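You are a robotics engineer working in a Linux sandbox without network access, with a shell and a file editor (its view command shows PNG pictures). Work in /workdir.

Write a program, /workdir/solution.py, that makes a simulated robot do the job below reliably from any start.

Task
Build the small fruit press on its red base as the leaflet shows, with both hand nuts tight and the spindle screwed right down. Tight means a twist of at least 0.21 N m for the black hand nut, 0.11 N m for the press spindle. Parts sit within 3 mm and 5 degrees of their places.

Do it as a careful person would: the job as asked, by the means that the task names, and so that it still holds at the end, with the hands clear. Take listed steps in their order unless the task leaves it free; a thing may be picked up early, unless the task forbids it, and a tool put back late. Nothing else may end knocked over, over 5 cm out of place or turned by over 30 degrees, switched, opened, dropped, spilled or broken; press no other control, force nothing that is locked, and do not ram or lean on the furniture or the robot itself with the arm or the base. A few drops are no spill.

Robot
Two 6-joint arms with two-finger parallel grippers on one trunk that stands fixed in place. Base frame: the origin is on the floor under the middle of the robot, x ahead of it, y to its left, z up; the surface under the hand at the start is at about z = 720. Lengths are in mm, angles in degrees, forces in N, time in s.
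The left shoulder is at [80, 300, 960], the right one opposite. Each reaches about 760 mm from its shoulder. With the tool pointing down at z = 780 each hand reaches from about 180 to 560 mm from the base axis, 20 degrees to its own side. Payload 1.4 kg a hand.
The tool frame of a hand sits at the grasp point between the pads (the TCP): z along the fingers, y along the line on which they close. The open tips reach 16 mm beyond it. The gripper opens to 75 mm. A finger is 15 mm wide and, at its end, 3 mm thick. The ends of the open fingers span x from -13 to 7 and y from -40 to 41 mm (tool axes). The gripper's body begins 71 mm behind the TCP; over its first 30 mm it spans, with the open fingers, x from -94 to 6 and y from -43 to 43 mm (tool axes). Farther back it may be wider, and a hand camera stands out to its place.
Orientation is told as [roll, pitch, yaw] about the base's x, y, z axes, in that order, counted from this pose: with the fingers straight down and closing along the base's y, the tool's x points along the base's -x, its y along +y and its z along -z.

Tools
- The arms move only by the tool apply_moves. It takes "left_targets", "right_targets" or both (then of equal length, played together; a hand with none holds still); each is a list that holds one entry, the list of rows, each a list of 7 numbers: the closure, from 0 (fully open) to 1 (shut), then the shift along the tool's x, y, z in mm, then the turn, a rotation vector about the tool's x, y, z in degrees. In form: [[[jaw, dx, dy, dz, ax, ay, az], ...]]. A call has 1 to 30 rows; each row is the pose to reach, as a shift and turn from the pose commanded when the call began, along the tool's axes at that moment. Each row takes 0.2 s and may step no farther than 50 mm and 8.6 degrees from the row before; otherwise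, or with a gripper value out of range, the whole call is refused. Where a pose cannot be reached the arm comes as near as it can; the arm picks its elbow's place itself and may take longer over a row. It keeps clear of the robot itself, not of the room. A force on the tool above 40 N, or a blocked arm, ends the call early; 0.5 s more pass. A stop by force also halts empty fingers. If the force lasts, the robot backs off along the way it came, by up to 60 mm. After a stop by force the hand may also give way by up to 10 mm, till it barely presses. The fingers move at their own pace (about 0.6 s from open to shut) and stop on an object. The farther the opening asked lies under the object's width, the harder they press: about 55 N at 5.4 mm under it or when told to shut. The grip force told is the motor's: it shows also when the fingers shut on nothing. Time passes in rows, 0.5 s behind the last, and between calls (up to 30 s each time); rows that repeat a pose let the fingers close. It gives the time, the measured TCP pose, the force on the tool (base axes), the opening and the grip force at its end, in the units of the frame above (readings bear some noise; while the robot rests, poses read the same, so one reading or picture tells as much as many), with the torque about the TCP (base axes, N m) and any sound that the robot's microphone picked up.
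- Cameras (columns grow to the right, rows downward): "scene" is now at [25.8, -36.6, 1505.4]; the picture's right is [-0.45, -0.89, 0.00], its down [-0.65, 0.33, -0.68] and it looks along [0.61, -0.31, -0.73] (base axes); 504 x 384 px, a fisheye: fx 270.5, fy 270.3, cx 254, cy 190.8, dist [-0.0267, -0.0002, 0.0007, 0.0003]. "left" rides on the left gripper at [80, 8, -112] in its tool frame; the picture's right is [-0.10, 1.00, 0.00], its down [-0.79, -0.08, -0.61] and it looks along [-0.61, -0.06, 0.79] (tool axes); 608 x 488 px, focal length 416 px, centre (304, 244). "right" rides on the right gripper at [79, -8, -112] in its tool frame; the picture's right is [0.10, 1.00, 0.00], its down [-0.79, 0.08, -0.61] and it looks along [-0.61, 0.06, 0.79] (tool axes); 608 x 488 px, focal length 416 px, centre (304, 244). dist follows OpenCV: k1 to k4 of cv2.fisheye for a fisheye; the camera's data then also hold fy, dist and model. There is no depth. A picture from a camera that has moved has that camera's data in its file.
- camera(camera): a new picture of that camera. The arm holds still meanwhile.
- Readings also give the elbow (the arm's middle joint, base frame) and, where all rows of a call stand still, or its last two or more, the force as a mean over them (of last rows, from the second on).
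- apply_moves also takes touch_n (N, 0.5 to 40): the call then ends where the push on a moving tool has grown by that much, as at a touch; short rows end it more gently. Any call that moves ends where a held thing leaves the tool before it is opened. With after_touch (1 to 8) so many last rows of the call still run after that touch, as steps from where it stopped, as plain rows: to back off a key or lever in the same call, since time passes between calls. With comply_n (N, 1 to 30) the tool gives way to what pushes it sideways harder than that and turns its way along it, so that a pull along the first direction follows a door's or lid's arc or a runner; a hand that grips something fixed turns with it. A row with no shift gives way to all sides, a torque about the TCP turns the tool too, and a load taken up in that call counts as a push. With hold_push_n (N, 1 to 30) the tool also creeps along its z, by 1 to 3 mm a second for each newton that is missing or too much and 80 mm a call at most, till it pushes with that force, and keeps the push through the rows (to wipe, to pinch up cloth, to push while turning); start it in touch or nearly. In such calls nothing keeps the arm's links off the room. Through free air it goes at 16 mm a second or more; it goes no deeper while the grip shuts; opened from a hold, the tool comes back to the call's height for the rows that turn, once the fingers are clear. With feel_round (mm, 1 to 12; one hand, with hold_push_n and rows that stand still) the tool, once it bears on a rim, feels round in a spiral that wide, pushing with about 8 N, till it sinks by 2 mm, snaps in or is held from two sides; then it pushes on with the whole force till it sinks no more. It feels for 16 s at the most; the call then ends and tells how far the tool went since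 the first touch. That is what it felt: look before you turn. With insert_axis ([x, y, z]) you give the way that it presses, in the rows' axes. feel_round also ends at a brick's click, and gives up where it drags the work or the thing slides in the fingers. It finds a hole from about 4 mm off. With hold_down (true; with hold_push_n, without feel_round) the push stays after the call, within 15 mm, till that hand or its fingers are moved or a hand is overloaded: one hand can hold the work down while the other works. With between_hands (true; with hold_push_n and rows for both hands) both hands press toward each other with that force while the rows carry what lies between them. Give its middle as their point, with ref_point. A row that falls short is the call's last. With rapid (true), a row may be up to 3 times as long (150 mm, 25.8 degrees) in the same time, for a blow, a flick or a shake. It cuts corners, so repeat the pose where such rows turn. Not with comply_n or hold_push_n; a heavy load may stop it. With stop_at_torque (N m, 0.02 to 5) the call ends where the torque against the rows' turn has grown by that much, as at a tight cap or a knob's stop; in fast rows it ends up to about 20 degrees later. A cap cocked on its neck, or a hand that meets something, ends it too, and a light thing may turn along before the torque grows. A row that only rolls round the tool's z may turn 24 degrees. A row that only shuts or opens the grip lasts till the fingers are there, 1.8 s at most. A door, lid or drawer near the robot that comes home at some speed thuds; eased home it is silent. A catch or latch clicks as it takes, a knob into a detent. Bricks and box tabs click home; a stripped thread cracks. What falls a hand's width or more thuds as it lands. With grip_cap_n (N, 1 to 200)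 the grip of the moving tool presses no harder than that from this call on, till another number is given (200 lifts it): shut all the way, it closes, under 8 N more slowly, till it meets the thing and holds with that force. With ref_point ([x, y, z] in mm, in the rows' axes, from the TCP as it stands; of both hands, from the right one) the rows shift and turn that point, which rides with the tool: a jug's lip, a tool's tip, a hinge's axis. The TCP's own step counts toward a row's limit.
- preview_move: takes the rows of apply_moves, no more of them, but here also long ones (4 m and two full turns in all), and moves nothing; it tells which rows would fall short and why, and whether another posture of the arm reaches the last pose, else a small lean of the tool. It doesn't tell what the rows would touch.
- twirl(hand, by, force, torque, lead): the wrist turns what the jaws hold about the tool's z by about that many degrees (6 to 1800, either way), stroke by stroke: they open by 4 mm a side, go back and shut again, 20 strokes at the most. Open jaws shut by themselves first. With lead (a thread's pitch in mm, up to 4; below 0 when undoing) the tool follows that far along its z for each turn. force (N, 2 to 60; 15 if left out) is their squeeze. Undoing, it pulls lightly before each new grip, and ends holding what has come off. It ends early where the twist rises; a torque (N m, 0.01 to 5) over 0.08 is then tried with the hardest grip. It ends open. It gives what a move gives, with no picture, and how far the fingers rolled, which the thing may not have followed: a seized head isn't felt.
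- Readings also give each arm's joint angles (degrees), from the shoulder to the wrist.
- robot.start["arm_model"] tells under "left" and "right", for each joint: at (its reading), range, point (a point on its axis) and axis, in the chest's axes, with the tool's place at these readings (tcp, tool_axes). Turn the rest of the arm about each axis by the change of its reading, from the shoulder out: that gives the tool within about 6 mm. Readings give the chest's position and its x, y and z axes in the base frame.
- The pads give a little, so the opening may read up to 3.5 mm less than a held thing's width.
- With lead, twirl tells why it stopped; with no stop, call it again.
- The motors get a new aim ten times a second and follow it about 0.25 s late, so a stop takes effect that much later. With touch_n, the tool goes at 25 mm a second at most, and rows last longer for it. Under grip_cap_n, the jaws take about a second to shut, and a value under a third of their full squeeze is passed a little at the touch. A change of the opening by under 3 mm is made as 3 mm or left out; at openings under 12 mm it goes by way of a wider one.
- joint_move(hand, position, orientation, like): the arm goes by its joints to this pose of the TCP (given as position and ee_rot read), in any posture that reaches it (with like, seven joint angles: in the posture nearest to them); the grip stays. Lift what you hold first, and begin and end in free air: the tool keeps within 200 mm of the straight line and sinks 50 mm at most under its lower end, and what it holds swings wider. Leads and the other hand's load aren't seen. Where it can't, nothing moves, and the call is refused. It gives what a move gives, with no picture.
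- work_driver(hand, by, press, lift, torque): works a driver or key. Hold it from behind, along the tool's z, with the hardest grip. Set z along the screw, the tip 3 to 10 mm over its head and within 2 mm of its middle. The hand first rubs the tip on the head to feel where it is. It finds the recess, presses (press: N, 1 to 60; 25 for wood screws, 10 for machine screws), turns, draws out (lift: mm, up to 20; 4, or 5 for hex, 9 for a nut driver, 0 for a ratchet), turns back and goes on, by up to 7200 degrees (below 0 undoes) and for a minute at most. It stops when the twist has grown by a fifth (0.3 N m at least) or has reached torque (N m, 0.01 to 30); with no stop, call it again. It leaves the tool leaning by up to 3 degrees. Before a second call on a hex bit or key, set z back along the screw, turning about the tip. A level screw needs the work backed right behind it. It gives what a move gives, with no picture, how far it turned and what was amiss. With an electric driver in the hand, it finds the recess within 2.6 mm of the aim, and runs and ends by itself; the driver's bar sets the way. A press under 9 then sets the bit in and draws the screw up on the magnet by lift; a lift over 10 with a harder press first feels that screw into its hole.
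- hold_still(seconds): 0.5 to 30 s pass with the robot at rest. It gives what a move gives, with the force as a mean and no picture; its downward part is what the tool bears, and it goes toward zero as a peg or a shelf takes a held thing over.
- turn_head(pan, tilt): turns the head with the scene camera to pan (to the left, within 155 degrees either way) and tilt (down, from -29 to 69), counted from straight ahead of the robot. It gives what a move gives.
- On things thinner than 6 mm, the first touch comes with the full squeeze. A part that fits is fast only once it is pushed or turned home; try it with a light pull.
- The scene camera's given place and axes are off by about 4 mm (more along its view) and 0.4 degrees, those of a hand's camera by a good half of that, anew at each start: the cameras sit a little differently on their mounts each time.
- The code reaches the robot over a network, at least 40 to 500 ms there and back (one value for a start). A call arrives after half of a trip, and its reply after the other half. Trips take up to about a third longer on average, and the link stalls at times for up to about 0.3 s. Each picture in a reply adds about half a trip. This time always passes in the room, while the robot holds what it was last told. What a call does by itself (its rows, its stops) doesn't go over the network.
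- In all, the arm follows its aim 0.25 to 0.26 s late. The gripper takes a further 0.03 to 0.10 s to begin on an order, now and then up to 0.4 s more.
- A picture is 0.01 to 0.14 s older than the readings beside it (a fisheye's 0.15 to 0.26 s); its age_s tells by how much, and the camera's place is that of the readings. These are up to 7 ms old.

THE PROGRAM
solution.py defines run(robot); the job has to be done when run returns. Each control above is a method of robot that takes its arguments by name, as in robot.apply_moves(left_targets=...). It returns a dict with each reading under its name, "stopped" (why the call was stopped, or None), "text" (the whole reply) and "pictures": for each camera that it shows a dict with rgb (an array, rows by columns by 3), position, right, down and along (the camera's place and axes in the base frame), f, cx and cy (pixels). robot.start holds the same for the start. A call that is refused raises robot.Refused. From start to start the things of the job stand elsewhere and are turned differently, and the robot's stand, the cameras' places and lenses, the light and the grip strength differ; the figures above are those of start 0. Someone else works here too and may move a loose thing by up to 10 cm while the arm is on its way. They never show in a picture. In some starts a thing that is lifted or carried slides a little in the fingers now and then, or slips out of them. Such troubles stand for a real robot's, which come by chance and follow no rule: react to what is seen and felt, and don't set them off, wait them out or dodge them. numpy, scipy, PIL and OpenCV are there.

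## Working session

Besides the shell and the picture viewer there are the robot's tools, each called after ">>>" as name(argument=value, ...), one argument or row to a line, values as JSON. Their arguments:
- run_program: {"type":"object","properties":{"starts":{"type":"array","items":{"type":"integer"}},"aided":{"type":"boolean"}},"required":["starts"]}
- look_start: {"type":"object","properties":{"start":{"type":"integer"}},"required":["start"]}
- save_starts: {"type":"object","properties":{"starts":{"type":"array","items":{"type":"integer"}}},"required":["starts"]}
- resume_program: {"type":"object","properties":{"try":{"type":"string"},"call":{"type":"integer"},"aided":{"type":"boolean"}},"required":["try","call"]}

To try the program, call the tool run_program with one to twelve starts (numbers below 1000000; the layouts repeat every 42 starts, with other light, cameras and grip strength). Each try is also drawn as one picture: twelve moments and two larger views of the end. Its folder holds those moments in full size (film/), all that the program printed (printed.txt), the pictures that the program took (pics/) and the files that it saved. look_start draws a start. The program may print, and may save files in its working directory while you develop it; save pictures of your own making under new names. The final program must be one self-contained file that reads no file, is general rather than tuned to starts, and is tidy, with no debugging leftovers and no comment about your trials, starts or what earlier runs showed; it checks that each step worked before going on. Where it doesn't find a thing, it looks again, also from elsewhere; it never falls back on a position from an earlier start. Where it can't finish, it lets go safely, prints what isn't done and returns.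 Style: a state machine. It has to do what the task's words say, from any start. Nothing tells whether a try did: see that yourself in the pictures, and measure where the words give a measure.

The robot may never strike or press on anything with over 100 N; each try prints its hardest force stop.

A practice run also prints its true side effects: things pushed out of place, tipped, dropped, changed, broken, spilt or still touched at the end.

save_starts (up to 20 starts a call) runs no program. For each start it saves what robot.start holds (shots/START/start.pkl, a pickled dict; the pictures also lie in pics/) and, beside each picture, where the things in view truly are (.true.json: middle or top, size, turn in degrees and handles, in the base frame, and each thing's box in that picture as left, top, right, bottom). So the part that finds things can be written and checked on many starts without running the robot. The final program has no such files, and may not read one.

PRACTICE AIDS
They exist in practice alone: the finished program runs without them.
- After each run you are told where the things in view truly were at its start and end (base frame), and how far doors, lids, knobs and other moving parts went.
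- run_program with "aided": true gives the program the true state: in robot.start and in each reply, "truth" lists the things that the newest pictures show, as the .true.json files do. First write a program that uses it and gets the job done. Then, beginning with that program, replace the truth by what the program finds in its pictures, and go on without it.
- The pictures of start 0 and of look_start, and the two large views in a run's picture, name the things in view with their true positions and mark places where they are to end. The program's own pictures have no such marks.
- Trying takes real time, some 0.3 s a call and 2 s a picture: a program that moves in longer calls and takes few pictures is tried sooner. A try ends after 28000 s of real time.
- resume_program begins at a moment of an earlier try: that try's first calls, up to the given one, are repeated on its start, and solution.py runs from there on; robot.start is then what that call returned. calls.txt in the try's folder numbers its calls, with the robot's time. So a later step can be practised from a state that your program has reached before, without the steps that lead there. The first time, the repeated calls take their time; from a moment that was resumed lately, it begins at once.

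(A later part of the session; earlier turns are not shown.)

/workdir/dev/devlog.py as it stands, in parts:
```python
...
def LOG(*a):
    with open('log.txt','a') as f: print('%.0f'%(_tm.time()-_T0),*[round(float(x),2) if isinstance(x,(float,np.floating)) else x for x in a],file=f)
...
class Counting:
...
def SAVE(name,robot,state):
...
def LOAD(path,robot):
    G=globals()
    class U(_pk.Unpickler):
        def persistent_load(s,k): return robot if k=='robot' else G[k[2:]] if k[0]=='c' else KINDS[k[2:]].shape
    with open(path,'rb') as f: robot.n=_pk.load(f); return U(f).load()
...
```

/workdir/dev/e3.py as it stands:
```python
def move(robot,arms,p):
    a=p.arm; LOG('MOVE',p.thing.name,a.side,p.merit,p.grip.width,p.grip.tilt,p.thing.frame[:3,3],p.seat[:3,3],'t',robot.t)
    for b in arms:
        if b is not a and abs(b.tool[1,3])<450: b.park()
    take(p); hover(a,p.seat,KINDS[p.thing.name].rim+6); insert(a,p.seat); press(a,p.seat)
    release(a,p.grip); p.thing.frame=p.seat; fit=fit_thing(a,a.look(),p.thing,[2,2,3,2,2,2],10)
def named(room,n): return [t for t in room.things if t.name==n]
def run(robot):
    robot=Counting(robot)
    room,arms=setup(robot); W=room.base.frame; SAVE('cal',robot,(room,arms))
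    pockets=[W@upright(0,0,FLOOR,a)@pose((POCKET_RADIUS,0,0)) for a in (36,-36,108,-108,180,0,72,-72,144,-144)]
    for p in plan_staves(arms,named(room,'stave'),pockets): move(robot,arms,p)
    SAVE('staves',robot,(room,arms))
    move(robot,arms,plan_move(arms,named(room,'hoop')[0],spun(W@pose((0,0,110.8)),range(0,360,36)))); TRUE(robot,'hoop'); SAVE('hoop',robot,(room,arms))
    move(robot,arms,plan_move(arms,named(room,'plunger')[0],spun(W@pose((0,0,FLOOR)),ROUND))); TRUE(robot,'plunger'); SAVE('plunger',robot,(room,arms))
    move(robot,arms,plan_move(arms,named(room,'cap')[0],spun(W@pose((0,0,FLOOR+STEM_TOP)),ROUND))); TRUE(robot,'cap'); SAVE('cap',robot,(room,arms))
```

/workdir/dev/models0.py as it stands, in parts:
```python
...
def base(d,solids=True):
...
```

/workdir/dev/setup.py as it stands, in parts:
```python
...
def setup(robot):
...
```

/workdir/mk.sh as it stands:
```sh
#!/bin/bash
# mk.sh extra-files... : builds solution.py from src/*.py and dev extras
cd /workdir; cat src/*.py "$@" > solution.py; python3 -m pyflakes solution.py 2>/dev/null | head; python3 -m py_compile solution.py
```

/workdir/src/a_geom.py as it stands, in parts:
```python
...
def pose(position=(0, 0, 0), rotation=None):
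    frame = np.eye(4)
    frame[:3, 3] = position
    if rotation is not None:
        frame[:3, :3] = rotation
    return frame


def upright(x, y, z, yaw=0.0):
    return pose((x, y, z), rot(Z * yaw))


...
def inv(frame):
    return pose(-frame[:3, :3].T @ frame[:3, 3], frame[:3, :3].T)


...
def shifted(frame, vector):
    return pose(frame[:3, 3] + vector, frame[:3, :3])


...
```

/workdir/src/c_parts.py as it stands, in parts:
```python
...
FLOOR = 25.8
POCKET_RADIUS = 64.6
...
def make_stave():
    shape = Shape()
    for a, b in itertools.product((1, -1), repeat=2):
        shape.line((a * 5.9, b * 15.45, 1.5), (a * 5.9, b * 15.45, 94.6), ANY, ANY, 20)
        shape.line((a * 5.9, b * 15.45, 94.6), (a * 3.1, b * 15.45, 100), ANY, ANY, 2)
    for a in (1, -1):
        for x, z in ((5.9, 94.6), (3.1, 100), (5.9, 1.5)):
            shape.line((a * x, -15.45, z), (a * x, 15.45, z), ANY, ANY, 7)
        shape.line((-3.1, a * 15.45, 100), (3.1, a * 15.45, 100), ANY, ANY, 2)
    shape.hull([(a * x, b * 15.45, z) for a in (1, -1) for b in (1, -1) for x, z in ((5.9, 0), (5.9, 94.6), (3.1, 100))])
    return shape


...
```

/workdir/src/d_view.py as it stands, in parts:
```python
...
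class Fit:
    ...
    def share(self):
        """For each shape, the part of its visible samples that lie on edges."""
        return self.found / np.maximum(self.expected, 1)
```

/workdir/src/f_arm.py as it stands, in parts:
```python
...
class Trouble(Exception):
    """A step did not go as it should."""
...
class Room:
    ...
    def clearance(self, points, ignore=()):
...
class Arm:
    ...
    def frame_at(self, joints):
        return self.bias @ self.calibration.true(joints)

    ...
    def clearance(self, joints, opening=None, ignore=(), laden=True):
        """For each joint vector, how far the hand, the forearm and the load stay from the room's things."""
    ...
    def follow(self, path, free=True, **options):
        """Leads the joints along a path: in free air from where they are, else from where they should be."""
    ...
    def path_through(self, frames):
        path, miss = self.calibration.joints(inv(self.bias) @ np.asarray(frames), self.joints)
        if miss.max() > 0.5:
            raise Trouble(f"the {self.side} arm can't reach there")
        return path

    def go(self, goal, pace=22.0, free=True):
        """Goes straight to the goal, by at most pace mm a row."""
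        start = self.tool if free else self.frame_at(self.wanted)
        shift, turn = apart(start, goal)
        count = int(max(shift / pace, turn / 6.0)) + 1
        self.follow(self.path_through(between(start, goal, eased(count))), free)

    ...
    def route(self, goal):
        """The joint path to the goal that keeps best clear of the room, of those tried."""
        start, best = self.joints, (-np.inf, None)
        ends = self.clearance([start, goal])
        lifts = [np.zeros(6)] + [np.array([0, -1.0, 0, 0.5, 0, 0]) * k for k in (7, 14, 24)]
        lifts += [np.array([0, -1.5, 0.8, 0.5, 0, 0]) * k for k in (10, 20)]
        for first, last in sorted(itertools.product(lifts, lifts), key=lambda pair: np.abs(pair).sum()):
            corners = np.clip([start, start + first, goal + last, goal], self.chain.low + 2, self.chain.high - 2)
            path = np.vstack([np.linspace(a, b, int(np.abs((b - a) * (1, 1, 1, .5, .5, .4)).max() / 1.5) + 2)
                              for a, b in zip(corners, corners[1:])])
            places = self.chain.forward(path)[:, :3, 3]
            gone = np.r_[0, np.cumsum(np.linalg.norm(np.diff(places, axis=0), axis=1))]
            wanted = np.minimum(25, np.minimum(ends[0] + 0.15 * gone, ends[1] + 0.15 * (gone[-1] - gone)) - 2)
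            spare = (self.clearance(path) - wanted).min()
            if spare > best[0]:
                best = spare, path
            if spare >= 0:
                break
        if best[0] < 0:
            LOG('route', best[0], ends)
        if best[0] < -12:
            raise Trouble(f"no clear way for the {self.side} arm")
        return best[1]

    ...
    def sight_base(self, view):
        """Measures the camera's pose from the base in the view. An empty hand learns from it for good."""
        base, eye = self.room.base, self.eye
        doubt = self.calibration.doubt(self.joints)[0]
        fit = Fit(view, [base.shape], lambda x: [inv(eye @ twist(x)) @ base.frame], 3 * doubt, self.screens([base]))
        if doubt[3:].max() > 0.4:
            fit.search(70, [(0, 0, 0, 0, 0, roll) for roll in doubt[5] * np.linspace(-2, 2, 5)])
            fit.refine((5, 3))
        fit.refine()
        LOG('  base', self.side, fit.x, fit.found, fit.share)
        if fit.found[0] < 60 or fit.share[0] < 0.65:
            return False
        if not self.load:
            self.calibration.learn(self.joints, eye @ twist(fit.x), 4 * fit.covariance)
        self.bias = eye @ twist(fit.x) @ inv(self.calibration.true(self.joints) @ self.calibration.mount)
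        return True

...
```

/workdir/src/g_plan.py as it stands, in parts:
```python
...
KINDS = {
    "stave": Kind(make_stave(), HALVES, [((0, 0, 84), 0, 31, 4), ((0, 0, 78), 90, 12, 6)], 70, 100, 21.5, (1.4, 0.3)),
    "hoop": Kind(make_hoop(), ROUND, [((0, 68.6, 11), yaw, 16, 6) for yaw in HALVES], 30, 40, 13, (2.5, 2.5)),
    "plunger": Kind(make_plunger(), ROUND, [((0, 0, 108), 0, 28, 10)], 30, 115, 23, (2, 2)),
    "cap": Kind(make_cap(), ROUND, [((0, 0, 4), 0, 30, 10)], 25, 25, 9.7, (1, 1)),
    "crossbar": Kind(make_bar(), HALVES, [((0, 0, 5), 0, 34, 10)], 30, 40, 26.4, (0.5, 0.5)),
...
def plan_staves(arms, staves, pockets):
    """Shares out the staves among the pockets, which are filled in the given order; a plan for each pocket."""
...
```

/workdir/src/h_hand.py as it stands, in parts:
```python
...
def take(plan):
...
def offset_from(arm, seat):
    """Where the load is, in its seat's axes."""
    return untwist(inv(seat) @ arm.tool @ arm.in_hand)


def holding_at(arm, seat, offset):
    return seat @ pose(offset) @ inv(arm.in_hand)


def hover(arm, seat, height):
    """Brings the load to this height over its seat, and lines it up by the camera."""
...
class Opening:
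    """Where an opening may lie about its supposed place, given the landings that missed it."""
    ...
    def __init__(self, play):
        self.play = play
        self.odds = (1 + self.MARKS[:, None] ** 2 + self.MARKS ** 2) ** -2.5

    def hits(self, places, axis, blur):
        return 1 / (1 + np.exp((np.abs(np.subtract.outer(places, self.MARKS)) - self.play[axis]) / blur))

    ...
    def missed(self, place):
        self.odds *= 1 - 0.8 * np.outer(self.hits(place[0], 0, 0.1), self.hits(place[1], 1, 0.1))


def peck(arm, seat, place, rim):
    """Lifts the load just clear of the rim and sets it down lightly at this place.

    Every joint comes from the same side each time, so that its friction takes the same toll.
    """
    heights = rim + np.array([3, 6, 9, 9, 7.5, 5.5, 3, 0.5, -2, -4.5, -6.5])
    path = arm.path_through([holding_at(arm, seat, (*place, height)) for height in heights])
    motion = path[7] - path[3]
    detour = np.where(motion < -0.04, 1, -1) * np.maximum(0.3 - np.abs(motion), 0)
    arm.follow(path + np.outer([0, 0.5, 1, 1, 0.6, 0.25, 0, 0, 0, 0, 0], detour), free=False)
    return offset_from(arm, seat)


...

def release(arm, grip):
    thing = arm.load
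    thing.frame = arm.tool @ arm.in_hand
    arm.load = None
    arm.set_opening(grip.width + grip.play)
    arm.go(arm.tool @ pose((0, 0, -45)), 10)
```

```bash
cd /workdir; grep -v "^      ->" runs/014_start0/log.txt | tail -n +19 | grep -E "MOVE|peck|seated|STOP|route|hover|TEXT" | cut -c1-130
```

```text
96 MOVE stave right 23.96 31 25 [ 383. -233.  728.] [526.26 -21.03 745.8 ] t 94.9
116 route -0.82 [26.4 31.8]
126   hover 53.5 [-0.73  4.34 55.77  0.25  0.96  0.68]
132   hover 33.5 [ 1.58  0.5  34.66  0.07  0.35  0.3 ]
136   peck [0. 0.] [0. 0.] [ 0.73  0.19 22.05 -0.04 -0.17  0.32] [1.4 0.4 4.8]
141   peck [ 0.  -0.2] [-0.51 -0.13] [ 0.59 -0.42 22.25 -0.14 -0.38  0.01] [2.6 0.  4.9]
144   peck [-0.2  0.2] [-0.92  0.02] [ 0.54 -0.36 22.45 -0.14 -0.38  0.06] [4.2 2.  4.5]
148   peck [-0.2  0.4] [-1.44  0.42] [-0.57 -0.7  22.08 -0.23 -0.38 -0.  ] [0.7 0.7 4. ]
152   peck [-0.2  0.6] [-1.18  1.18] [ 0.17 -0.1  21.79 -0.42 -0.48  0.01] [-7.5 -4.9  0.8]
155   peck [-0.2  0.6] [-1.44  1.67] [-0.74  1.27 15.93 -0.14 -0.27  0.22] [0.4 0.4 1. ]
158   seated [-0.52  0.84  0.26 -0.24 -0.47  0.1 ] [ 0.  -0.9  4.4]
163 MOVE stave left 21.99 31 40 [560. 116. 728.] [526.26 -96.97 745.8 ] t 147.0
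187   hover 53.5 [-0.49 -0.47 54.93  0.23  0.56 -0.41]
195   hover 33.5 [ 0.72  0.44 35.62  0.02  0.06  0.2 ]
199   peck [0. 0.] [0. 0.] [ 5.04  0.29 22.43 -0.05 -0.9   0.18] [ 2.4 -1.4  1.8]
204   peck [0. 0.] [-2.1 -0.2] [-2.03  0.74 20.34  0.03 -0.09  0.21] [-0.2  0.2  3.9]
208   peck [0. 0.] [-0.68 -0.72] [-1.82  0.59 20.42  0.03  0.01  0.17] [ 1.9 -0.4  5. ]
211   peck [0. 0.] [ 0.59 -1.14] [ 5.54 -0.59 22.45 -0.11 -1.1   0.1 ] [ 1.4 -0.3  2.4]
216   peck [0. 0.] [-1.51 -0.72] [-1.77  0.13 20.24  0.04 -0.19 -0.05] [-1.   0.4  2.6]
220   peck [0.2 0. ] [-0.27 -0.82] [ 4.92 -0.51 21.76 -0.03 -1.09 -0.09] [-4.8  5.6  1.7]
224   peck [0.2 0. ] [-2.37 -0.46] [-1.65  0.34 20.05  0.05 -0.29  0.05] [-0.4 -0.1  3.3]
228   peck [ 0.2 -0.2] [-1.08 -0.7 ] [-1.39 -0.08 20.2   0.02  0.01 -0.06] [-3.   2.9  3.3]
232   peck [0.2 0. ] [ 0.04 -0.78] [ 5.68 -0.5  21.94 -0.03 -1.09 -0.05] [-4.8  5.5  0.8]
237   peck [0.2 0. ] [-2.06 -0.43] [-1.39 -0.08 19.53 -0.03 -0.2   0.05] [-7.5  6.2  2. ]
241   peck [0.4 0. ] [-0.95 -0.38] [-1.34  0.09 19.8   0.1   0.02 -0.17] [-5.8  4.8  3.1]
245   peck [ 0.4 -0.2] [ 0.27 -0.44] [ 5.3  -0.61 21.93 -0.11 -1.    0.12] [-0.7  1.5  2.4]
249   peck [ 0.4 -0.2] [-1.83 -0.15] [-1.43  0.23 19.92  0.03 -0.09  0.09] [-2.8  2.   2.2]
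253   peck [ 0.4 -0.2] [-0.55 -0.45] [ 4.47 -0.64 21.75 -0.11 -1.    0.05] [ 1.5 -0.4  2.5]
256   peck [ 0.4 -0.2] [-2.65 -0.14] [-1.07  0.78 20.35  0.13 -0.28  0.17] [ 1.3 -0.6  3.4]
259   peck [ 0.4 -0.2] [-1.62 -0.83] [-0.85  0.39 20.34  0.12 -0.28  0.07] [ 1.8 -2.2  3.7]
262   peck [ 0.2 -0.4] [-0.74 -1.25] [ 4.7  -0.53 21.58 -0.09 -1.2   0.18] [-6.3  4.9  1.5]
265   peck [ 0.2 -0.4] [-2.84 -1.15] [-0.57  0.27 20.58  0.08 -0.59  0.1 ] [ 1.1 -0.3  3.6]
269   peck [ 0.2 -0.4] [-2.3  -1.62] [-2.44 -1.61 16.2   0.03 -0.09 -0.09] [ 2.8 -3.6  0.9]
272   seated [-1.76 -1.2  -1.94  0.05 -0.28 -0.03] [0.9 0.6 3. ]
278 MOVE stave right 21.31 31 35 [474. 112. 728.] [454.04   2.44 745.8 ] t 241.7
313   hover 93.5 [-3.57  1.15 91.41  0.54  1.15 -0.29]
319   hover 33.5 [-1.67 -1.28 33.35 -0.13  0.28 -0.02]
323   peck [0. 0.] [0. 0.] [-0.68 -0.19 15.89  0.18  0.1  -0.05] [ 1.1 -0.2 -0.3]
327   seated [-0.44 -0.57  0.7   0.04 -0.   -0.08] [ 1.4 -0.6  3.3]
331 MOVE stave right 25.74 31 5 [ 426. -232.  728.] [ 454.04 -120.44  745.8 ] t 289.8
333 route -3.07 [ 8.   42.29]
353 route -0.11 [28.65 25.62]
363   hover 83.5 [ 2.25  0.16 84.33 -0.43  0.06  0.05]
370   hover 33.5 [-1.55  0.77 30.22  0.53  0.44  0.05]
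374   peck [0. 0.] [0. 0.] [ 0.02 -0.43 22.63 -0.14 -0.09 -0.18] [3.1 0.6 6. ]
379   peck [0.  0.2] [-0.01  0.3 ] [ 0.   -0.63 22.53 -0.42 -0.09  0.07] [1.6 1.6 5.5]
384   peck [0.  0.2] [-0.01  0.88] [-0.02  1.11 16.93 -0.14  0.01  0.02] [ 0.1 -0.4  0. ]
388   seated [-0.15  0.56  0.67 -0.23  0.02  0.02] [1.  1.2 4. ]
392 MOVE stave right 25.96 31 5 [ 512. -230.  728.] [409.4 -59.  745.8] t 334.8
395 route -3.38 [13.68 34.77]
420   hover 53.5 [-1.54  1.4  52.79 -0.16  0.79  0.12]
426   hover 33.5 [ 0.2   0.44 33.58  0.14 -0.07 -0.21]
430   peck [0. 0.] [0. 0.] [-0.5   0.44 15.27  0.07  0.29 -0.02] [-0.2  0.1  1.5]
432   seated [-0.58  0.57 -0.29  0.07  0.3   0.03] [2.  1.  4.7]
436 MOVE stave right 15.92 31 25 [431. 110. 728.] [538.6 -59.  745.8] t 371.2
458   hover 123.5 [ -0.82   0.11 118.13  -0.46   1.12  -0.25]
470   hover 33.5 [-0.43 -0.77 31.15 -0.18  0.29  0.24]
474   peck [0. 0.] [0. 0.] [-0.24 -0.16 22.01 -0.05 -0.08  0.27] [3.  2.2 6.4]
479   peck [0.  0.2] [0.17 0.11] [ 0.22 -0.62 21.83 -0.14 -0.18  0.23] [2.1 1.7 6.3]
483   peck [0.  0.4] [0.01 0.69] [-0.29  1.41 22.   -0.05 -0.09  0.27] [0.6 0.9 3.6]
488   peck [0.  0.4] [ 0.22 -0.02] [-0.3   1.52 21.89 -0.05 -0.08  0.37] [2.3 1.8 6.4]
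492   peck [0.  0.4] [ 0.43 -0.8 ] [-0.65  0.71 21.79 -0.04  0.13  0.46] [3.  0.2 8.1]
497   peck [0.  0.2] [ 0.88 -1.02] [-1.66 -0.26 12.29 -0.13  0.22  0.28] [7.3 2.4 0.3]
499   seated [-1.26 -0.41 -0.37 -0.14  0.13  0.31] [ 1.3 -0.1  4.2]
505 MOVE stave right 16.8 31 25 [ 469. -231.  728.] [493.96   2.44 745.8 ] t 422.7
537   hover 123.5 [  2.1    0.58 122.85   0.48   0.22   1.3 ]
549   hover 33.5 [-1.27  1.39 30.96  0.01  0.24 -0.05]
553   peck [0. 0.] [0. 0.] [-0.06  0.51 22.53 -0.18 -0.05 -0.  ] [-0.4  0.4  4.3]
557   peck [ 0.  -0.2] [ 0.04 -0.36] [ 0.31  0.16 22.44 -0.1   0.05 -0.07] [2.1 0.8 5.6]
561   peck [ 0.  -0.4] [-0.18 -0.61] [ 0.58 -0.01 22.32 -0.18 -0.05  0.01] [0.7 0.  3.7]
565   peck [ 0.  -0.6] [-0.59 -0.89] [-0.53  0.8  22.56 -0.02  0.15 -0.16] [1.7 0.1 5.3]
569   peck [ 0.  -0.6] [-0.21 -1.87] [ 0.24 -0.86 22.43 -0.25 -0.04  0.14] [1.7 0.8 5.9]
574   peck [-0.2 -0.4] [-0.38 -1.68] [-0.35 -0.61 22.54 -0.06 -0.04  0.23] [3.8 1.2 6.5]
578   peck [-0.2 -0.2] [-0.28 -1.54] [ 0.26 -1.   22.3  -0.34 -0.25 -0.01] [ 0.5 -0.6  4.3]
582   peck [-0.2 -0.2] [-0.6  -0.97] [ 0.17 -0.85 22.53 -0.17 -0.05  0.03] [2.9 2.  5.4]
585   peck [-0.2 -0.2] [-0.86 -0.52] [-1.1   0.14 22.34 -0.17 -0.05 -0.04] [1.3 0.5 5.6]
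589   peck [ 0.  -0.2] [-0.23 -0.75] [-0.05 -0.42 22.62 -0.18 -0.15 -0.11] [2.7 0.7 4.3]
593   peck [0.2 1.2] [-0.2 -0.6] [-1.02  0.78 20.71 -0.11 -0.15 -0.28] [-1.1 -1.9  2.5]
598   peck [0.2 1.2] [ 0.66 -0.31] [ 0.59  0.79 22.58 -0.19 -0.25 -0.13] [ 0.9 -0.9  4.2]
601   peck [0.  1.4] [ 0.38 -0.02] [ 0.24  1.91 22.6  -0.18 -0.15  0.08] [3.  1.3 6.1]
605   peck [0.2 1.2] [ 0.21 -0.38] [-0.15  1.74 22.33 -0.11  0.05 -0.06] [2.  0.9 5.2]
609   peck [ 0.  -0.2] [ 0.46 -0.76] [ 0.19  1.65 22.45  0.08  0.15  0.13] [4.9 1.6 7.3]
613   peck [ 0.  -0.2] [ 0.33 -2.05] [ 0.99  0.09 22.43 -0.1   0.05  0.03] [2.3 0.3 5.6]
617   peck [-0.2 -1.6] [-0.36 -2.26] [-0.51 -2.21 22.26 -0.08  0.05 -0.07] [3.4 1.3 7.3]
622   peck [-0.2 -1.4] [-0.15 -1.83] [-0.48 -3.07 22.46 -0.34 -0.05 -0.09] [2.8 1.9 5.3]
626   peck [-0.2 -1.4] [ 0.05 -0.66] [-0.43 -1.8  22.25 -0.16 -0.05  0.09] [1.4 0.  5.4]
630   peck [-0.4 -0.2] [ 0.21 -0.38] [ 0.33 -1.3  22.21 -0.24 -0.24  0.14] [1.7 0.9 5.8]
635   peck [-0.6 -0.2] [-0.3   0.39] [-0.14  1.04 20.27  0.1  -0.35  0.14] [ 1.6 -1.3  4.6]
639   peck [-0.6 -0.2] [-0.62 -0.47] [-0.92 -0.46 22.43 -0.17 -0.15 -0.09] [1.3 0.7 4.7]
643   peck [ 0.  -0.2] [-0.39 -0.29] [-0.87  0.53 20.43  0.09 -0.05  0.02] [ 1.1 -1.1  4.4]
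648   peck [ 0.8 -0.2] [ 0.22 -0.8 ] [ 1.48 -0.98 24.1  -0.26 -0.25  0.03] [ 0.6 -1.2  5.1]
652   peck [ 0.2 -0.2] [-0.26 -0.25] [-1.13  0.85 21.26  0.    0.15  0.09] [ 0.4 -1.4  4. ]
656   peck [ 0.2 -0.2] [ 0.67 -0.99] [ 1.19  0.55 22.2   0.09 -0.15  0.14] [2.5 0.2 5.3]
661   peck [-0.2 -0.2] [-0.02 -1.51] [ 1.1   0.17 22.39 -0.08 -0.25  0.1 ] [0.5 0.1 3.8]
665   peck [-0.6 -0.2] [-0.93 -1.77] [-0.48 -0.74 22.11 -0.23 -0.24  0.24] [1.8 0.7 4.2]
670   peck [-0.8 -0.2] [-1.02 -1.39] [-1.17 -0.75 22.15 -0.16 -0.05  0.01] [2.8 0.3 5.6]
674   peck [1.  1.2] [-0.76 -1.01] [-0.08  1.01 22.52 -0.09 -0.05  0.13] [7.3 2.5 5.9]
```

```bash
cd /workdir; grep -v peck runs/014_start0/log.txt | sed -n '1,19p' | cut -c1-170; grep -v peck runs/014_start0/log.txt | awk '$1>=163 && $1<=278 || /->/' | sed -n '3,30p' | cut -c1-170;  grep -E "load|base|CHECK" runs/014_start0/log.txt | tail -28 | cut -c1-150
```

```text
11 mount [ 2.13  1.91 -0.78 -0.05  0.01 -0.1 ] [0.93]
12   base left [ 2.66 -1.51 -2.99 -0.11 -1.77  2.76] [671] [0.91]
17   base left [ 2.58 -1.35 -4.04 -0.27  0.21  0.45] [476] [0.84]
25   base left [-3.48 -0.46  1.57 -0.05  0.12  0.55] [531] [0.9]
30   base left [-0.54 -0.51 -1.98 -0.13  0.1   0.11] [570] [0.9]
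33   base left [-0.65  0.83 -1.08  0.    0.02 -0.04] [484] [0.87]
36   base left [-0.29  0.43 -0.17  0.07  0.12  0.  ] [627] [0.92]
42   base left [ 0.16 -0.38 -1.31 -0.    0.09 -0.11] [549] [0.88]
49   base left [-0.41 -0.15 -0.03  0.05  0.1   0.07] [612] [0.93]
49 [-0.04  0.11  0.21 -0.08 -0.24 -2.96  0.14  0.12  0.28  0.04 -0.06  0.09  0.    0.07  0.12  0.16  0.03  0.   -0.17 -0.61 -0.29  0.32 -0.69  0.    1.85 -0.79 -1.2   0.0
 [ 0.28  0.36  0.28  0.25  0.23  0.22]]
56 mount [ 0.11  0.   -0.63  0.08  0.   -0.03] [0.97]
57   base right [-0.32  4.17 -4.38  3.03 -2.16 -3.31] [657] [0.89]
62   base right [-5.13 -3.17  1.11 -0.61  0.07  0.16] [452] [0.87]
69   base right [-0.84 -2.35  1.71 -0.47 -0.05  0.05] [532] [0.88]
74   base right [ 0.66 -3.12 -2.39  0.27  0.03  0.03] [545] [0.85]
78   base right [-0.46  1.26  0.1   0.19  0.12 -0.02] [592] [0.92]
83   base right [ 0.89 -0.69 -0.27 -0.1  -0.31  0.11] [492] [0.81]
86   base right [-0.64  0.44 -0.97  0.13 -0.13  0.21] [571] [0.9]
      -> f003
      -> f004
163   fit stave [-0.45 -0.97  0.17 -0.18  0.67 -0.37] [57] [0.95]
      -> f005
163 MOVE stave left 21.99 31 40 [560. 116. 728.] [526.26 -96.97 745.8 ] t 147.0
172   fit stave [-1.73  0.21 -0.39  0.09  0.   -1.05] [37] [1.]
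      -> f006
175   fit stave [ 0.51  0.12 -0.13 -0.07  0.11  0.11] [33] [0.97]
      -> f007
176   grasp err [ 0.3  -0.05 -0.78 -0.04  0.2   0.12]
178   opening 30.0
180   lifted [550.07 116.   870.45] 30.0 [ 0.6 -0.4 -1.4]
187   load stave [ 1.2   0.   -0.27 -0.05  1.08  0.1 ] [53] [1.] sd [0.61 0.23 0.72 0.88 0.9  0.99] op 30.0
      -> f008
187   base left [-0.88  0.24  2.76 -0.17  0.04 -0.01] [41] [0.73]
187   hover 53.5 [-0.49 -0.47 54.93  0.23  0.56 -0.41]
195   load stave [ 0.02 -0.03 -0.02 -0.01  0.11  0.07] [54] [1.] sd [0.6  0.22 0.72 0.89 0.89 0.99] op 30.0
      -> f009
195   base left [-0.79 -0.33  2.69 -0.29  0.08  0.08] [50] [0.82]
195   hover 33.5 [ 0.72  0.44 35.62  0.02  0.06  0.2 ]
272   seated [-1.76 -1.2  -1.94  0.05 -0.28 -0.03] [0.9 0.6 3. ]
278   fit stave [-1.4  -1.06 -0.53 -0.01 -0.13  0.26] [61] [1.]
      -> f010
278 MOVE stave right 21.31 31 35 [474. 112. 728.] [454.04   2.44 745.8 ] t 241.7
      -> f011
      -> f012
      -> f013
      -> f014
126   load stave [-0.95  0.17 -0.84 -0.15  1.18 -0.03] [60] [0.97] sd [0.55 0.22 0.71 0.45 0.36 0.79] op 30.0
126   base right [ 0.32  0.8   0.32 -0.02  0.13  0.08] [109] [0.91]
132   load stave [-0.06 -0.02  0.08 -0.06  0.17 -0.04] [60] [0.97] sd [0.56 0.23 0.72 0.46 0.35 0.76] op 30.0
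132   base right [-0.46  0.46  0.71  0.2  -0.01 -0.06] [132] [0.84]
187   load stave [ 1.2   0.   -0.27 -0.05  1.08  0.1 ] [53] [1.] sd [0.61 0.23 0.72 0.88 0.9  0.99] op 30.0
187   base left [-0.88  0.24  2.76 -0.17  0.04 -0.01] [41] [0.73]
195   load stave [ 0.02 -0.03 -0.02 -0.01  0.11  0.07] [54] [1.] sd [0.6  0.22 0.72 0.89 0.89 0.99] op 30.0
195   base left [-0.79 -0.33  2.69 -0.29  0.08  0.08] [50] [0.82]
313   load stave [-1.02  0.1  -1.95  0.12  1.06  0.03] [50] [0.83] sd [0.64 0.22 0.74 0.75 0.48 1.01] op 30.0
313   base right [0.59 0.75 0.66 0.07 0.16 0.04] [44] [0.86]
319   load stave [ 0.1   0.13 -0.29  0.11  0.18  0.01] [56] [0.93] sd [0.57 0.21 0.71 0.71 0.44 0.91] op 30.0
319   base right [ 0.95  0.49  2.03  0.2  -0.07  0.06] [49] [0.91]
363   load stave [ 0.21 -0.02 -1.6   0.65  0.41  0.21] [65] [0.98] sd [0.47 0.18 0.7  0.21 0.23 0.63] op 30.0
363   base right [-0.11  0.8   0.66  0.13 -0.01  0.07] [376] [0.92]
370   load stave [ 0.17 -0.04 -0.3  -0.02  0.1   0.03] [62] [0.94] sd [0.46 0.18 0.7  0.23 0.23 0.63] op 30.0
370   base right [ 0.17  0.49  1.07  0.02  0.1  -0.04] [336] [0.86]
420   load stave [-0.73  0.31 -0.44  0.01  0.71  0.16] [61] [0.98] sd [0.52 0.24 0.76 0.25 0.24 0.66] op 30.0
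420   base right [ 1.13  0.57  0.31  0.11  0.09 -0.17] [417] [0.87]
426   load stave [ 0.05  0.03 -0.07  0.04  0.01  0.07] [61] [0.98] sd [0.52 0.23 0.76 0.26 0.24 0.65] op 30.0
426   base right [ 0.04  0.28  0.    0.02 -0.05  0.02] [385] [0.85]
458   load stave [-0.53  0.19 -0.56  0.47  0.94 -0.03] [58] [0.94] sd [0.58 0.23 0.75 0.45 0.36 0.79] op 30.0
458   base right [0. 0. 0. 0. 0. 0.] [0] [0.]
470   load stave [-0.16  0.13  0.03  0.05  0.29 -0.19] [58] [0.94] sd [0.56 0.22 0.73 0.46 0.36 0.79] op 30.0
470   base right [ 1.45  0.65  0.66  0.12  0.1  -0.03] [38] [0.88]
537   load stave [-0.79  0.01 -2.09 -0.64  0.35 -0.35] [59] [0.98] sd [0.59 0.25 0.76 0.45 0.36 0.77] op 30.0
537   base right [-1.73  0.56 -0.11 -0.2  -0.08 -0.05] [15] [0.29]
549   load stave [ 0.01 -0.01 -0.04  0.08  0.17  0.16] [59] [0.98] sd [0.59 0.25 0.78 0.46 0.36 0.77] op 30.0
549   base right [-0.1   0.34  1.08  0.16 -0.13  0.  ] [44] [0.88]
```

```bash
cd /workdir; python3 - <<'E'
import cv2,numpy as np
ims=[]
for n in ('f009_load','f004_load','f019_load'):
    im=cv2.imread(f'runs/014_start0/{n}.jpg'); ims.append(im[150:800,430:830])
cv2.imwrite('dev/m.png',np.hstack(ims))
E
```

```text
(no output)
```

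View /workdir/dev/m.png

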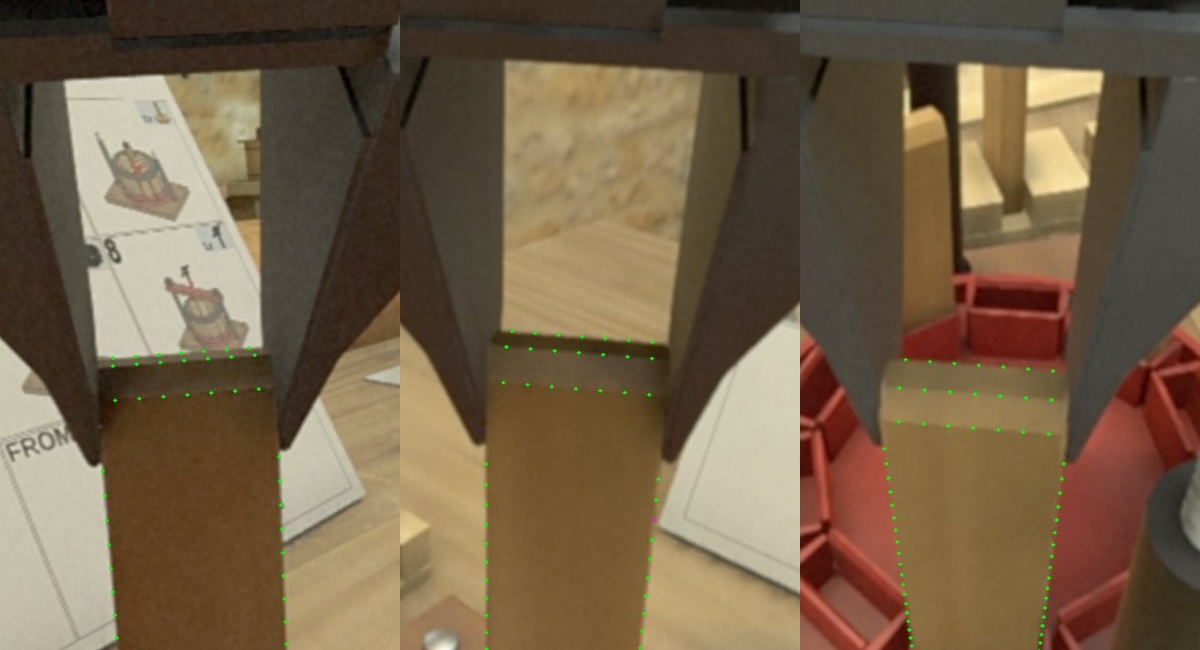

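```bash
cd /workdir; python3 - <<'E'
import cv2,numpy as np
ims=[]
for n,(x,y) in (('f019_load',(500,760)),('f004_load',(470,776)),('f024_load',(500,760))):
    im=cv2.imread(f'runs/014_start0/{n}.jpg'); ims.append(cv2.resize(im[y:y+200,x:x+220],None,fx=2,fy=2,interpolation=cv2.INTER_CUBIC))
cv2.imwrite('dev/m.png',np.hstack(ims))
E
```

```text
(no output)
```

View /workdir/dev/m.png

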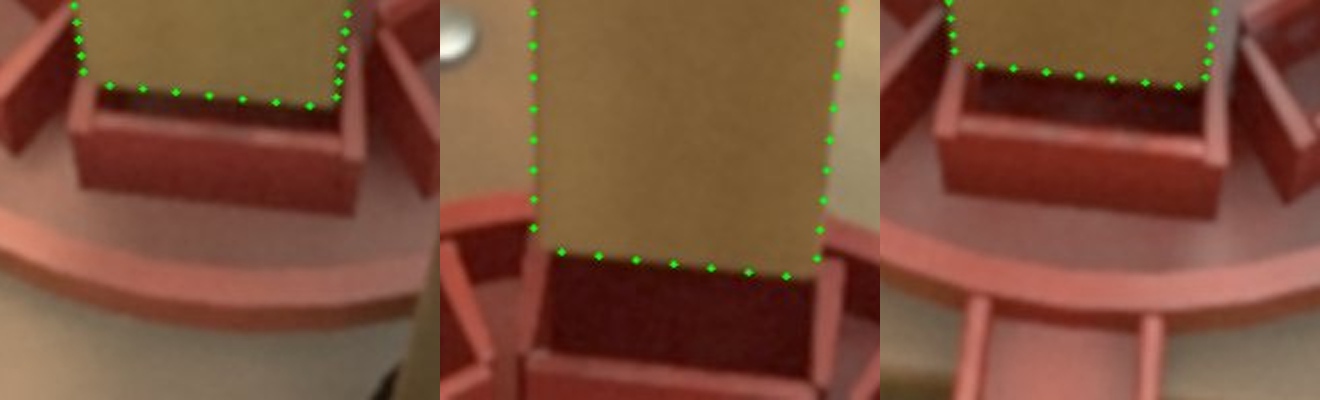

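```bash
cd /workdir; grep CHECK runs/014_start0/log.txt; python3 - <<'E'
p='/workdir/src/c_parts.py'; s=open(p).read()
s=s.replace("(a * 5.9, b * 15.45, 1.5)","(a * 5.9, b * 15.45, 0)").replace("(3.1, 100), (5.9, 1.5))","(3.1, 100), (5.9, 0))")
open(p,'w').write(s)
p='/workdir/src/f_arm.py'; s=open(p).read()
s=s.replace("if fit.found[0] < 60 or fit.share[0] < 0.65:","if fit.found[0] < (20 if self.load else 60) or fit.share[0] < 0.65:")
open(p,'w').write(s)
E
cat > dev/e4.py <<'E'
def named(room,n): return [t for t in room.things if t.name==n]
def peck2(arm, seat, place, rim, size, slow):
    heights = rim + np.array([3, 6, 9, 9, 7.5, 5.5, 3, 0.5, -2, -4.5, -6.5] if not slow else [3,6,9,9,9,8.5,7.5,6.5,5.5,4.5,3,0.5,-2,-4.5,-6.5])
    path = arm.path_through([holding_at(arm, seat, (*place, height)) for height in heights])
    motion = path[-4] - path[3]
    detour = np.where(motion < -0.04, 1, -1) * np.maximum(size - np.abs(motion), 0)
    arm.follow(path + np.outer([0, 0.5, 1, 1, 0.6, 0.25, 0, 0, 0, 0, 0] if not slow else [0,.5,1,1,.7,.4,.2,.07,0,0,0,0,0,0,0], detour), free=False)
    LOG('  peck',size,slow,place,offset_from(arm, seat),arm.joints-arm.wanted,round(arm.slop,2))
def run(robot):
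    robot=Counting(robot); room,arms=LOAD('/workdir/runs/014_start0/cal.pkl',robot); W=room.base.frame
    pockets=[W@upright(0,0,FLOOR,a)@pose((POCKET_RADIUS,0,0)) for a in (36,-36,108,-108,180,0,72,-72,144,-144)]
    p=plan_staves(arms,named(room,'stave'),pockets)[0]; a=p.arm
    take(p); hover(a,p.seat,28); LOG(a.friction.state.T)
    for size,slow in ((0,0),(0.3,0),(0.7,0),(0.7,1)):
        for y in (3,3,3,3.5,4,3.5,3,2.5,3): peck2(a,p.seat,(0,y),22,size,slow)
E
./mk.sh dev/devlog.py dev/e4.py
```

```text
94 CHECKPOINT cal call 40 t 94.9
```

>>> resume_program(
  try="014_start0",
  call=40,
  aided=true,
)

```text
start 0: the program ran to its end; ended at 242 s after 51 calls; force stops 0; side effects: berry stave7 is still touched; picture: runs/015_start0/film.png
truly, at the start (base frame, mm): brass thrust cap middle [391.0, 213.0, 733.0], turned -81.0 degrees; oak stave middle [388.0, 108.0, 778.0], turned 3.0 degrees; oak stave middle [431.0, 110.0, 778.0], turned 3.0 degrees; iron hoop middle [404.0, -368.0, 730.0], turned -100.0 degrees; oak stave middle [474.0, 112.0, 778.0], turned 3.0 degrees; oak stave middle [517.0, 114.0, 778.0], turned 3.0 degrees; wooden plunger middle [575.0, -355.0, 789.0], turned -92.0 degrees; oak stave middle [383.0, -233.0, 778.0], turned 1.0 degrees; oak stave middle [426.0, -232.0, 778.0], turned 1.0 degrees; oak stave middle [560.0, 116.0, 778.0], turned 3.0 degrees; oak stave middle [469.0, -231.0, 778.0], turned 1.0 degrees; oak stave middle [512.0, -230.0, 778.0], turned 1.0 degrees; oak stave middle [340.0, -234.0, 778.0], turned 1.0 degrees; red crossbar middle [316.0, -37.0, 729.0], turned -95.0 degrees; black hand nut middle [452.0, 211.0, 736.0], turned -81.0 degrees; black hand nut middle [505.0, 244.0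, 736.0], turned -81.0 degrees
truly, at the end (base frame, mm): brass thrust cap middle [391.0, 213.0, 733.0], turned -81.0 degrees; oak stave middle [388.0, 108.0, 778.0], turned 3.0 degrees; oak stave middle [431.0, 110.0, 778.0], turned 3.0 degrees; iron hoop middle [404.0, -368.0, 730.0], turned -100.0 degrees; oak stave middle [474.0, 112.0, 778.0], turned 3.0 degrees; oak stave middle [517.0, 114.0, 778.0], turned 3.0 degrees; oak stave middle [527.0, -18.0, 818.0], turned 36.0 degrees; oak stave middle [426.0, -232.0, 778.0], turned 1.0 degrees; oak stave middle [560.0, 116.0, 778.0], turned 3.0 degrees; oak stave middle [469.0, -231.0, 778.0], turned 1.0 degrees; oak stave middle [512.0, -230.0, 778.0], turned 1.0 degrees; oak stave middle [340.0, -234.0, 778.0], turned 1.0 degrees; red crossbar middle [316.0, -37.0, 729.0], turned -95.0 degrees; black hand nut middle [452.0, 211.0, 736.0], turned -81.0 degrees; black hand nut middle [505.0, 244.0, 736.0], turned -81.0 degrees; press spindle middle [577.0, 243.0, 763.0], turned -81.0 degrees
```

```bash
cd /workdir; sed -n '38,42p' runs/014_start0/calls.txt; ls runs | tail -1; grep -v "^      ->" runs/015*/log.txt | cut -c1-150
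```

```text
38 90.0 s apply_moves
39 90.3 s camera
40 94.9 s apply_moves
41 98.2 s apply_moves
42 101.2 s apply_moves
015_start0
82   fit stave [-2.69 -2.81  0.64 -0.05 -0.07  0.02] [46] [1.]
85   fit stave [-0.09 -0.55 -0.35 -0.02 -0.06  0.13] [38] [0.95]
87   grasp err [ 0.15  0.67 -0.71 -0.06  0.14 -0.22]
88   opening 30.0
91   lifted [ 371.83 -236.67  874.51] 30.0 [-0.2  1.2 -1. ]
94 route -1.77 [25.4 30.8]
106   load stave [ 0.21  0.15 -0.78 -0.08  0.52 -0.17] [60] [0.97] sd [0.54 0.22 0.73 0.44 0.34 0.79] op 30.0
106   base right [0.83 0.83 0.54 0.   0.16 0.05] [97] [0.87]
106   hover 54.0 [ 0.88  4.56 55.64  0.5   0.23  0.83]
114   load stave [-0.03  0.01  0.05 -0.05  0.08 -0.09] [61] [0.98] sd [0.54 0.22 0.73 0.44 0.33 0.75] op 30.0
114   base right [-0.76  0.45  0.69  0.17 -0.04 -0.09] [145] [0.86]
114   hover 34 [-0.72 -0.64 32.7  -0.01  0.34  0.11]
114 [[-0.   -0.22 -0.14 -0.12  0.15 -0.07]
 [ 0.27  0.38  0.14  0.18  0.26  0.16]]
118   peck 0 0 (0, 3) [ 1.86  2.45 22.6  -0.17 -0.45  0.16] [ 0.01 -0.49 -0.64  0.67  0.06 -0.19] 0.1
123   peck 0 0 (0, 3) [ 1.76  1.9  22.26 -0.37 -0.26 -0.13] [ 0.08 -0.23 -1.07  1.    0.4   0.04] 0.1
127   peck 0 0 (0, 3) [ 1.53  1.99 22.76 -0.36 -0.26 -0.07] [ 0.08 -0.31 -1.04  1.06  0.37 -0.01] 0.03
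131   peck 0 0 (0, 3.5) [ 1.81  3.38 23.03 -0.28 -0.36  0.01] [ 0.13 -0.41 -0.89  0.92  0.27  0.  ] 0.1
135   peck 0 0 (0, 4) [ 1.7   3.01 22.77 -0.46 -0.26  0.03] [ 0.12 -0.27 -1.11  1.09  0.43 -0.09] 0.1
139   peck 0 0 (0, 3.5) [ 2.08  3.13 22.84 -0.45 -0.45  0.11] [ 0.18 -0.49 -0.69  0.69  0.4  -0.11] -0.09
143   peck 0 0 (0, 3) [ 2.14  2.65 22.83 -0.36 -0.45  0.07] [ 0.14 -0.46 -0.73  0.71  0.32 -0.07] -0.1
147   peck 0 0 (0, 2.5) [ 2.31  2.63 22.81 -0.36 -0.55  0.03] [ 0.2  -0.58 -0.48  0.48  0.36  0.02] -0.06
151   peck 0 0 (0, 3) [ 1.92  3.07 22.52 -0.27 -0.35  0.11] [ 0.14 -0.35 -0.89  0.86  0.23 -0.07] -0.1
155   peck 0.3 0 (0, 3) [ 2.    2.96 22.21 -0.28 -0.46 -0.04] [ 0.14 -0.48 -0.55  0.54  0.29  0.06] 0.05
159   peck 0.3 0 (0, 3) [ 2.17  3.06 22.61 -0.27 -0.45  0.08] [ 0.14 -0.44 -0.71  0.68  0.24 -0.04] 0.03
163   peck 0.3 0 (0, 3) [ 1.81  2.6  22.54 -0.36 -0.36  0.03] [ 0.14 -0.39 -0.82  0.83  0.35 -0.04] 0.04
167   peck 0.3 0 (0, 3.5) [ 2.35  3.09 22.4  -0.27 -0.45  0.13] [ 0.08 -0.37 -0.8   0.7   0.19 -0.14] 0.08
171   peck 0.3 0 (0, 4) [ 2.1   3.22 22.69 -0.26 -0.55  0.22] [ 0.02 -0.58 -0.45  0.48  0.12 -0.26] 0.1
175   peck 0.3 0 (0, 3.5) [ 2.38  2.7  22.82 -0.37 -0.56 -0.03] [ 0.1  -0.55 -0.54  0.5   0.34 -0.02] 0.1
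178   peck 0.3 0 (0, 3) [ 2.62  2.86 23.11 -0.36 -0.55  0.16] [ 0.15 -0.49 -0.72  0.63  0.27 -0.14] 0.01
182   peck 0.3 0 (0, 2.5) [ 2.44  3.3  22.61 -0.26 -0.35  0.27] [ 0.21 -0.21 -1.16  1.01  0.18 -0.15] -0.06
186   peck 0.3 0 (0, 3) [ 2.94  3.38 22.59 -0.26 -0.44  0.36] [ 0.15 -0.21 -1.14  0.89  0.11 -0.28] -0.05
190   peck 0.7 0 (0, 3) [ 2.21  3.95 22.89 -0.1  -0.36  0.07] [ 0.15 -0.3  -1.06  0.99  0.1   0.06] -0.07
195   peck 0.7 0 (0, 3) [ 2.75  3.8  22.57 -0.17 -0.54  0.32] [ 0.15 -0.42 -0.72  0.59  0.04 -0.2 ] -0.06
198   peck 0.7 0 (0, 3) [ 2.56  3.52 22.5  -0.19 -0.36  0.07] [ 0.15 -0.18 -1.18  0.99  0.18  0.01] -0.01
202   peck 0.7 0 (0, 3.5) [ 2.87  2.87 22.83 -0.35 -0.34  0.28] [ 0.1  -0.07 -1.46  1.17  0.21 -0.3 ] 0.09
206   peck 0.7 0 (0, 4) [ 2.88  3.74 22.76 -0.18 -0.65  0.23] [ 0.04 -0.53 -0.53  0.41  0.03 -0.22] 0.03
211   peck 0.7 0 (0, 3.5) [ 2.21  4.2  23.1  -0.28 -0.46  0.11] [ 0.21 -0.47 -0.77  0.76  0.26 -0.01] 0.1
216   peck 0.7 0 (0, 3) [ 1.95  3.35 22.22 -0.18 -0.25  0.16] [ 0.12 -0.17 -1.17  1.08  0.13 -0.09] -0.1
220   peck 0.7 0 (0, 2.5) [ 2.57  2.84 22.72 -0.27 -0.36  0.06] [ 0.18 -0.19 -1.22  1.03  0.27  0.01] 0.05
224   peck 0.7 0 (0, 3) [ 2.92  3.16 22.82 -0.37 -0.46 -0.03] [ 0.22 -0.27 -1.06  0.84  0.41  0.09] 0.1
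229   peck 0.7 1 (0, 3) [ 2.49  3.55 22.6  -0.35 -0.54  0.32] [ 0.22 -0.51 -0.57  0.51  0.23 -0.22] -0.05
234   peck 0.7 1 (0, 3) [ 2.37  3.51 22.31 -0.35 -0.44  0.31] [ 0.22 -0.38 -0.77  0.68  0.24 -0.21] -0.04
238   peck 0.7 1 (0, 3) [ 2.35  4.12 22.41 -0.18 -0.26  0.17] [ 0.22 -0.09 -1.36  1.17  0.17 -0.02] -0.01
243   peck 0.7 1 (0, 3.5) [ 2.21  4.01 22.51 -0.19 -0.27  0.02] [ 0.16 -0.13 -1.3   1.15  0.21  0.06] 0.04
248   peck 0.7 1 (0, 4) [ 2.92  4.72 22.56 -0.09 -0.45  0.34] [ 0.1  -0.21 -1.12  0.88 -0.06 -0.23] 0.06
253   peck 0.7 1 (0, 3.5) [ 2.53  3.87 22.29 -0.27 -0.45  0.28] [ 0.16 -0.32 -0.86  0.72  0.16 -0.2 ] 0.04
258   peck 0.7 1 (0, 3) [ 2.33  4.74 22.37 -0.09 -0.35  0.35] [ 0.22 -0.23 -1.06  0.95 -0.01 -0.14] -0.05
262   peck 0.7 1 (0, 2.5) [ 1.85  3.3  22.1  -0.18 -0.35  0.16] [ 0.17 -0.36 -0.78  0.77  0.14 -0.05] -0.1
267   peck 0.7 1 (0, 3) [ 2.95  3.02 22.37 -0.26 -0.64  0.28] [ 0.11 -0.5  -0.5   0.35  0.11 -0.23] 0.03
```

```bash
cd /workdir; python3 - <<'E'
p='/workdir/src/h_hand.py'; s=open(p).read()
a=s.index('def peck('); b=s.index('def release(')
s=s[:a]+'''def wanted_height(arm, seat):
    return (inv(seat) @ arm.frame_at(arm.wanted) @ arm.in_hand)[2, 3]


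def peck(arm, seat, place, rim):
    """Lifts the load just clear of the rim and sets it down lightly at this place."""
    heights = np.r_[np.arange(wanted_height(arm, seat) + 7, rim + 8, 7), rim + np.array([8, 8, 6, 3, 0, -2.5, -5, -7])]
    arm.follow(arm.path_through([holding_at(arm, seat, (*place, height)) for height in heights]), free=False)
    return offset_from(arm, seat)


def press(arm, seat, depth=7.0):
    """Lowers the load, as it lies, till it bears on its seat. Tells how high it stays."""
    arm.go(shifted(arm.frame_at(arm.wanted), -Z * (depth + wanted_height(arm, seat))), 4, free=False)
    LOG('  pressed', offset_from(arm, seat), arm.force)
    return offset_from(arm, seat)[2]


def insert(arm, seat):
    """Tries the load on its seat's opening till it sinks in, and presses it home."""
    kind = KINDS[arm.load.name]
    opening, correction, levels = Opening(kind.play), np.zeros(2), [kind.rim]
    for _ in range(24):
        aim = opening.aim()
        landing = peck(arm, seat, aim + correction, kind.rim)
        LOG('  peck', aim, correction, landing, arm.force)
        if landing[2] < np.median(levels) - 1.0 and press(arm, seat) < 3.5:
            return
        levels.append(landing[2])
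        opening.missed(landing)
        correction += 0.6 * np.clip(aim - landing[:2], -3, 3)
    raise Trouble(f"the {arm.load.name} does not go in")


'''+s[b:]
s=s.replace("self.odds = (1 + self.MARKS[:, None] ** 2 + self.MARKS ** 2) ** -2.5","self.odds = (2 + self.MARKS[:, None] ** 2 + self.MARKS ** 2) ** -2.5")
s=s.replace("1 - 0.8 * np.outer(self.hits(place[0], 0, 0.1), self.hits(place[1], 1, 0.1))","1 - 0.9 * np.outer(self.hits(place[0], 0, 0.18), self.hits(place[1], 1, 0.18))")
open(p,'w').write(s)
p='/workdir/src/g_plan.py'; s=open(p).read()
s=s.replace("70, 100, 21.5,","70, 100, 22.3,")
open(p,'w').write(s)
p='/workdir/src/f_arm.py'; s=open(p).read()
s=s.replace("spare = (self.clearance(path) - wanted).min()","spare = (self.clearance(path) - np.minimum(wanted, 0.75 * wanted)).min()")
s=s.replace("if best[0] < -12:","if best[0] < -8:")
open(p,'w').write(s)
s=open('/workdir/dev/e3.py').read()
s=s.replace("; press(a,p.seat)\n","\n").replace("room,arms=setup(robot); W=room.base.frame; SAVE('cal',robot,(room,arms))","room,arms=LOAD('/workdir/runs/014_start0/cal.pkl',robot); W=room.base.frame")
open('/workdir/dev/e3.py','w').write(s)
E
./mk.sh dev/devlog.py dev/e3.py
```

```text
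(no output)
```

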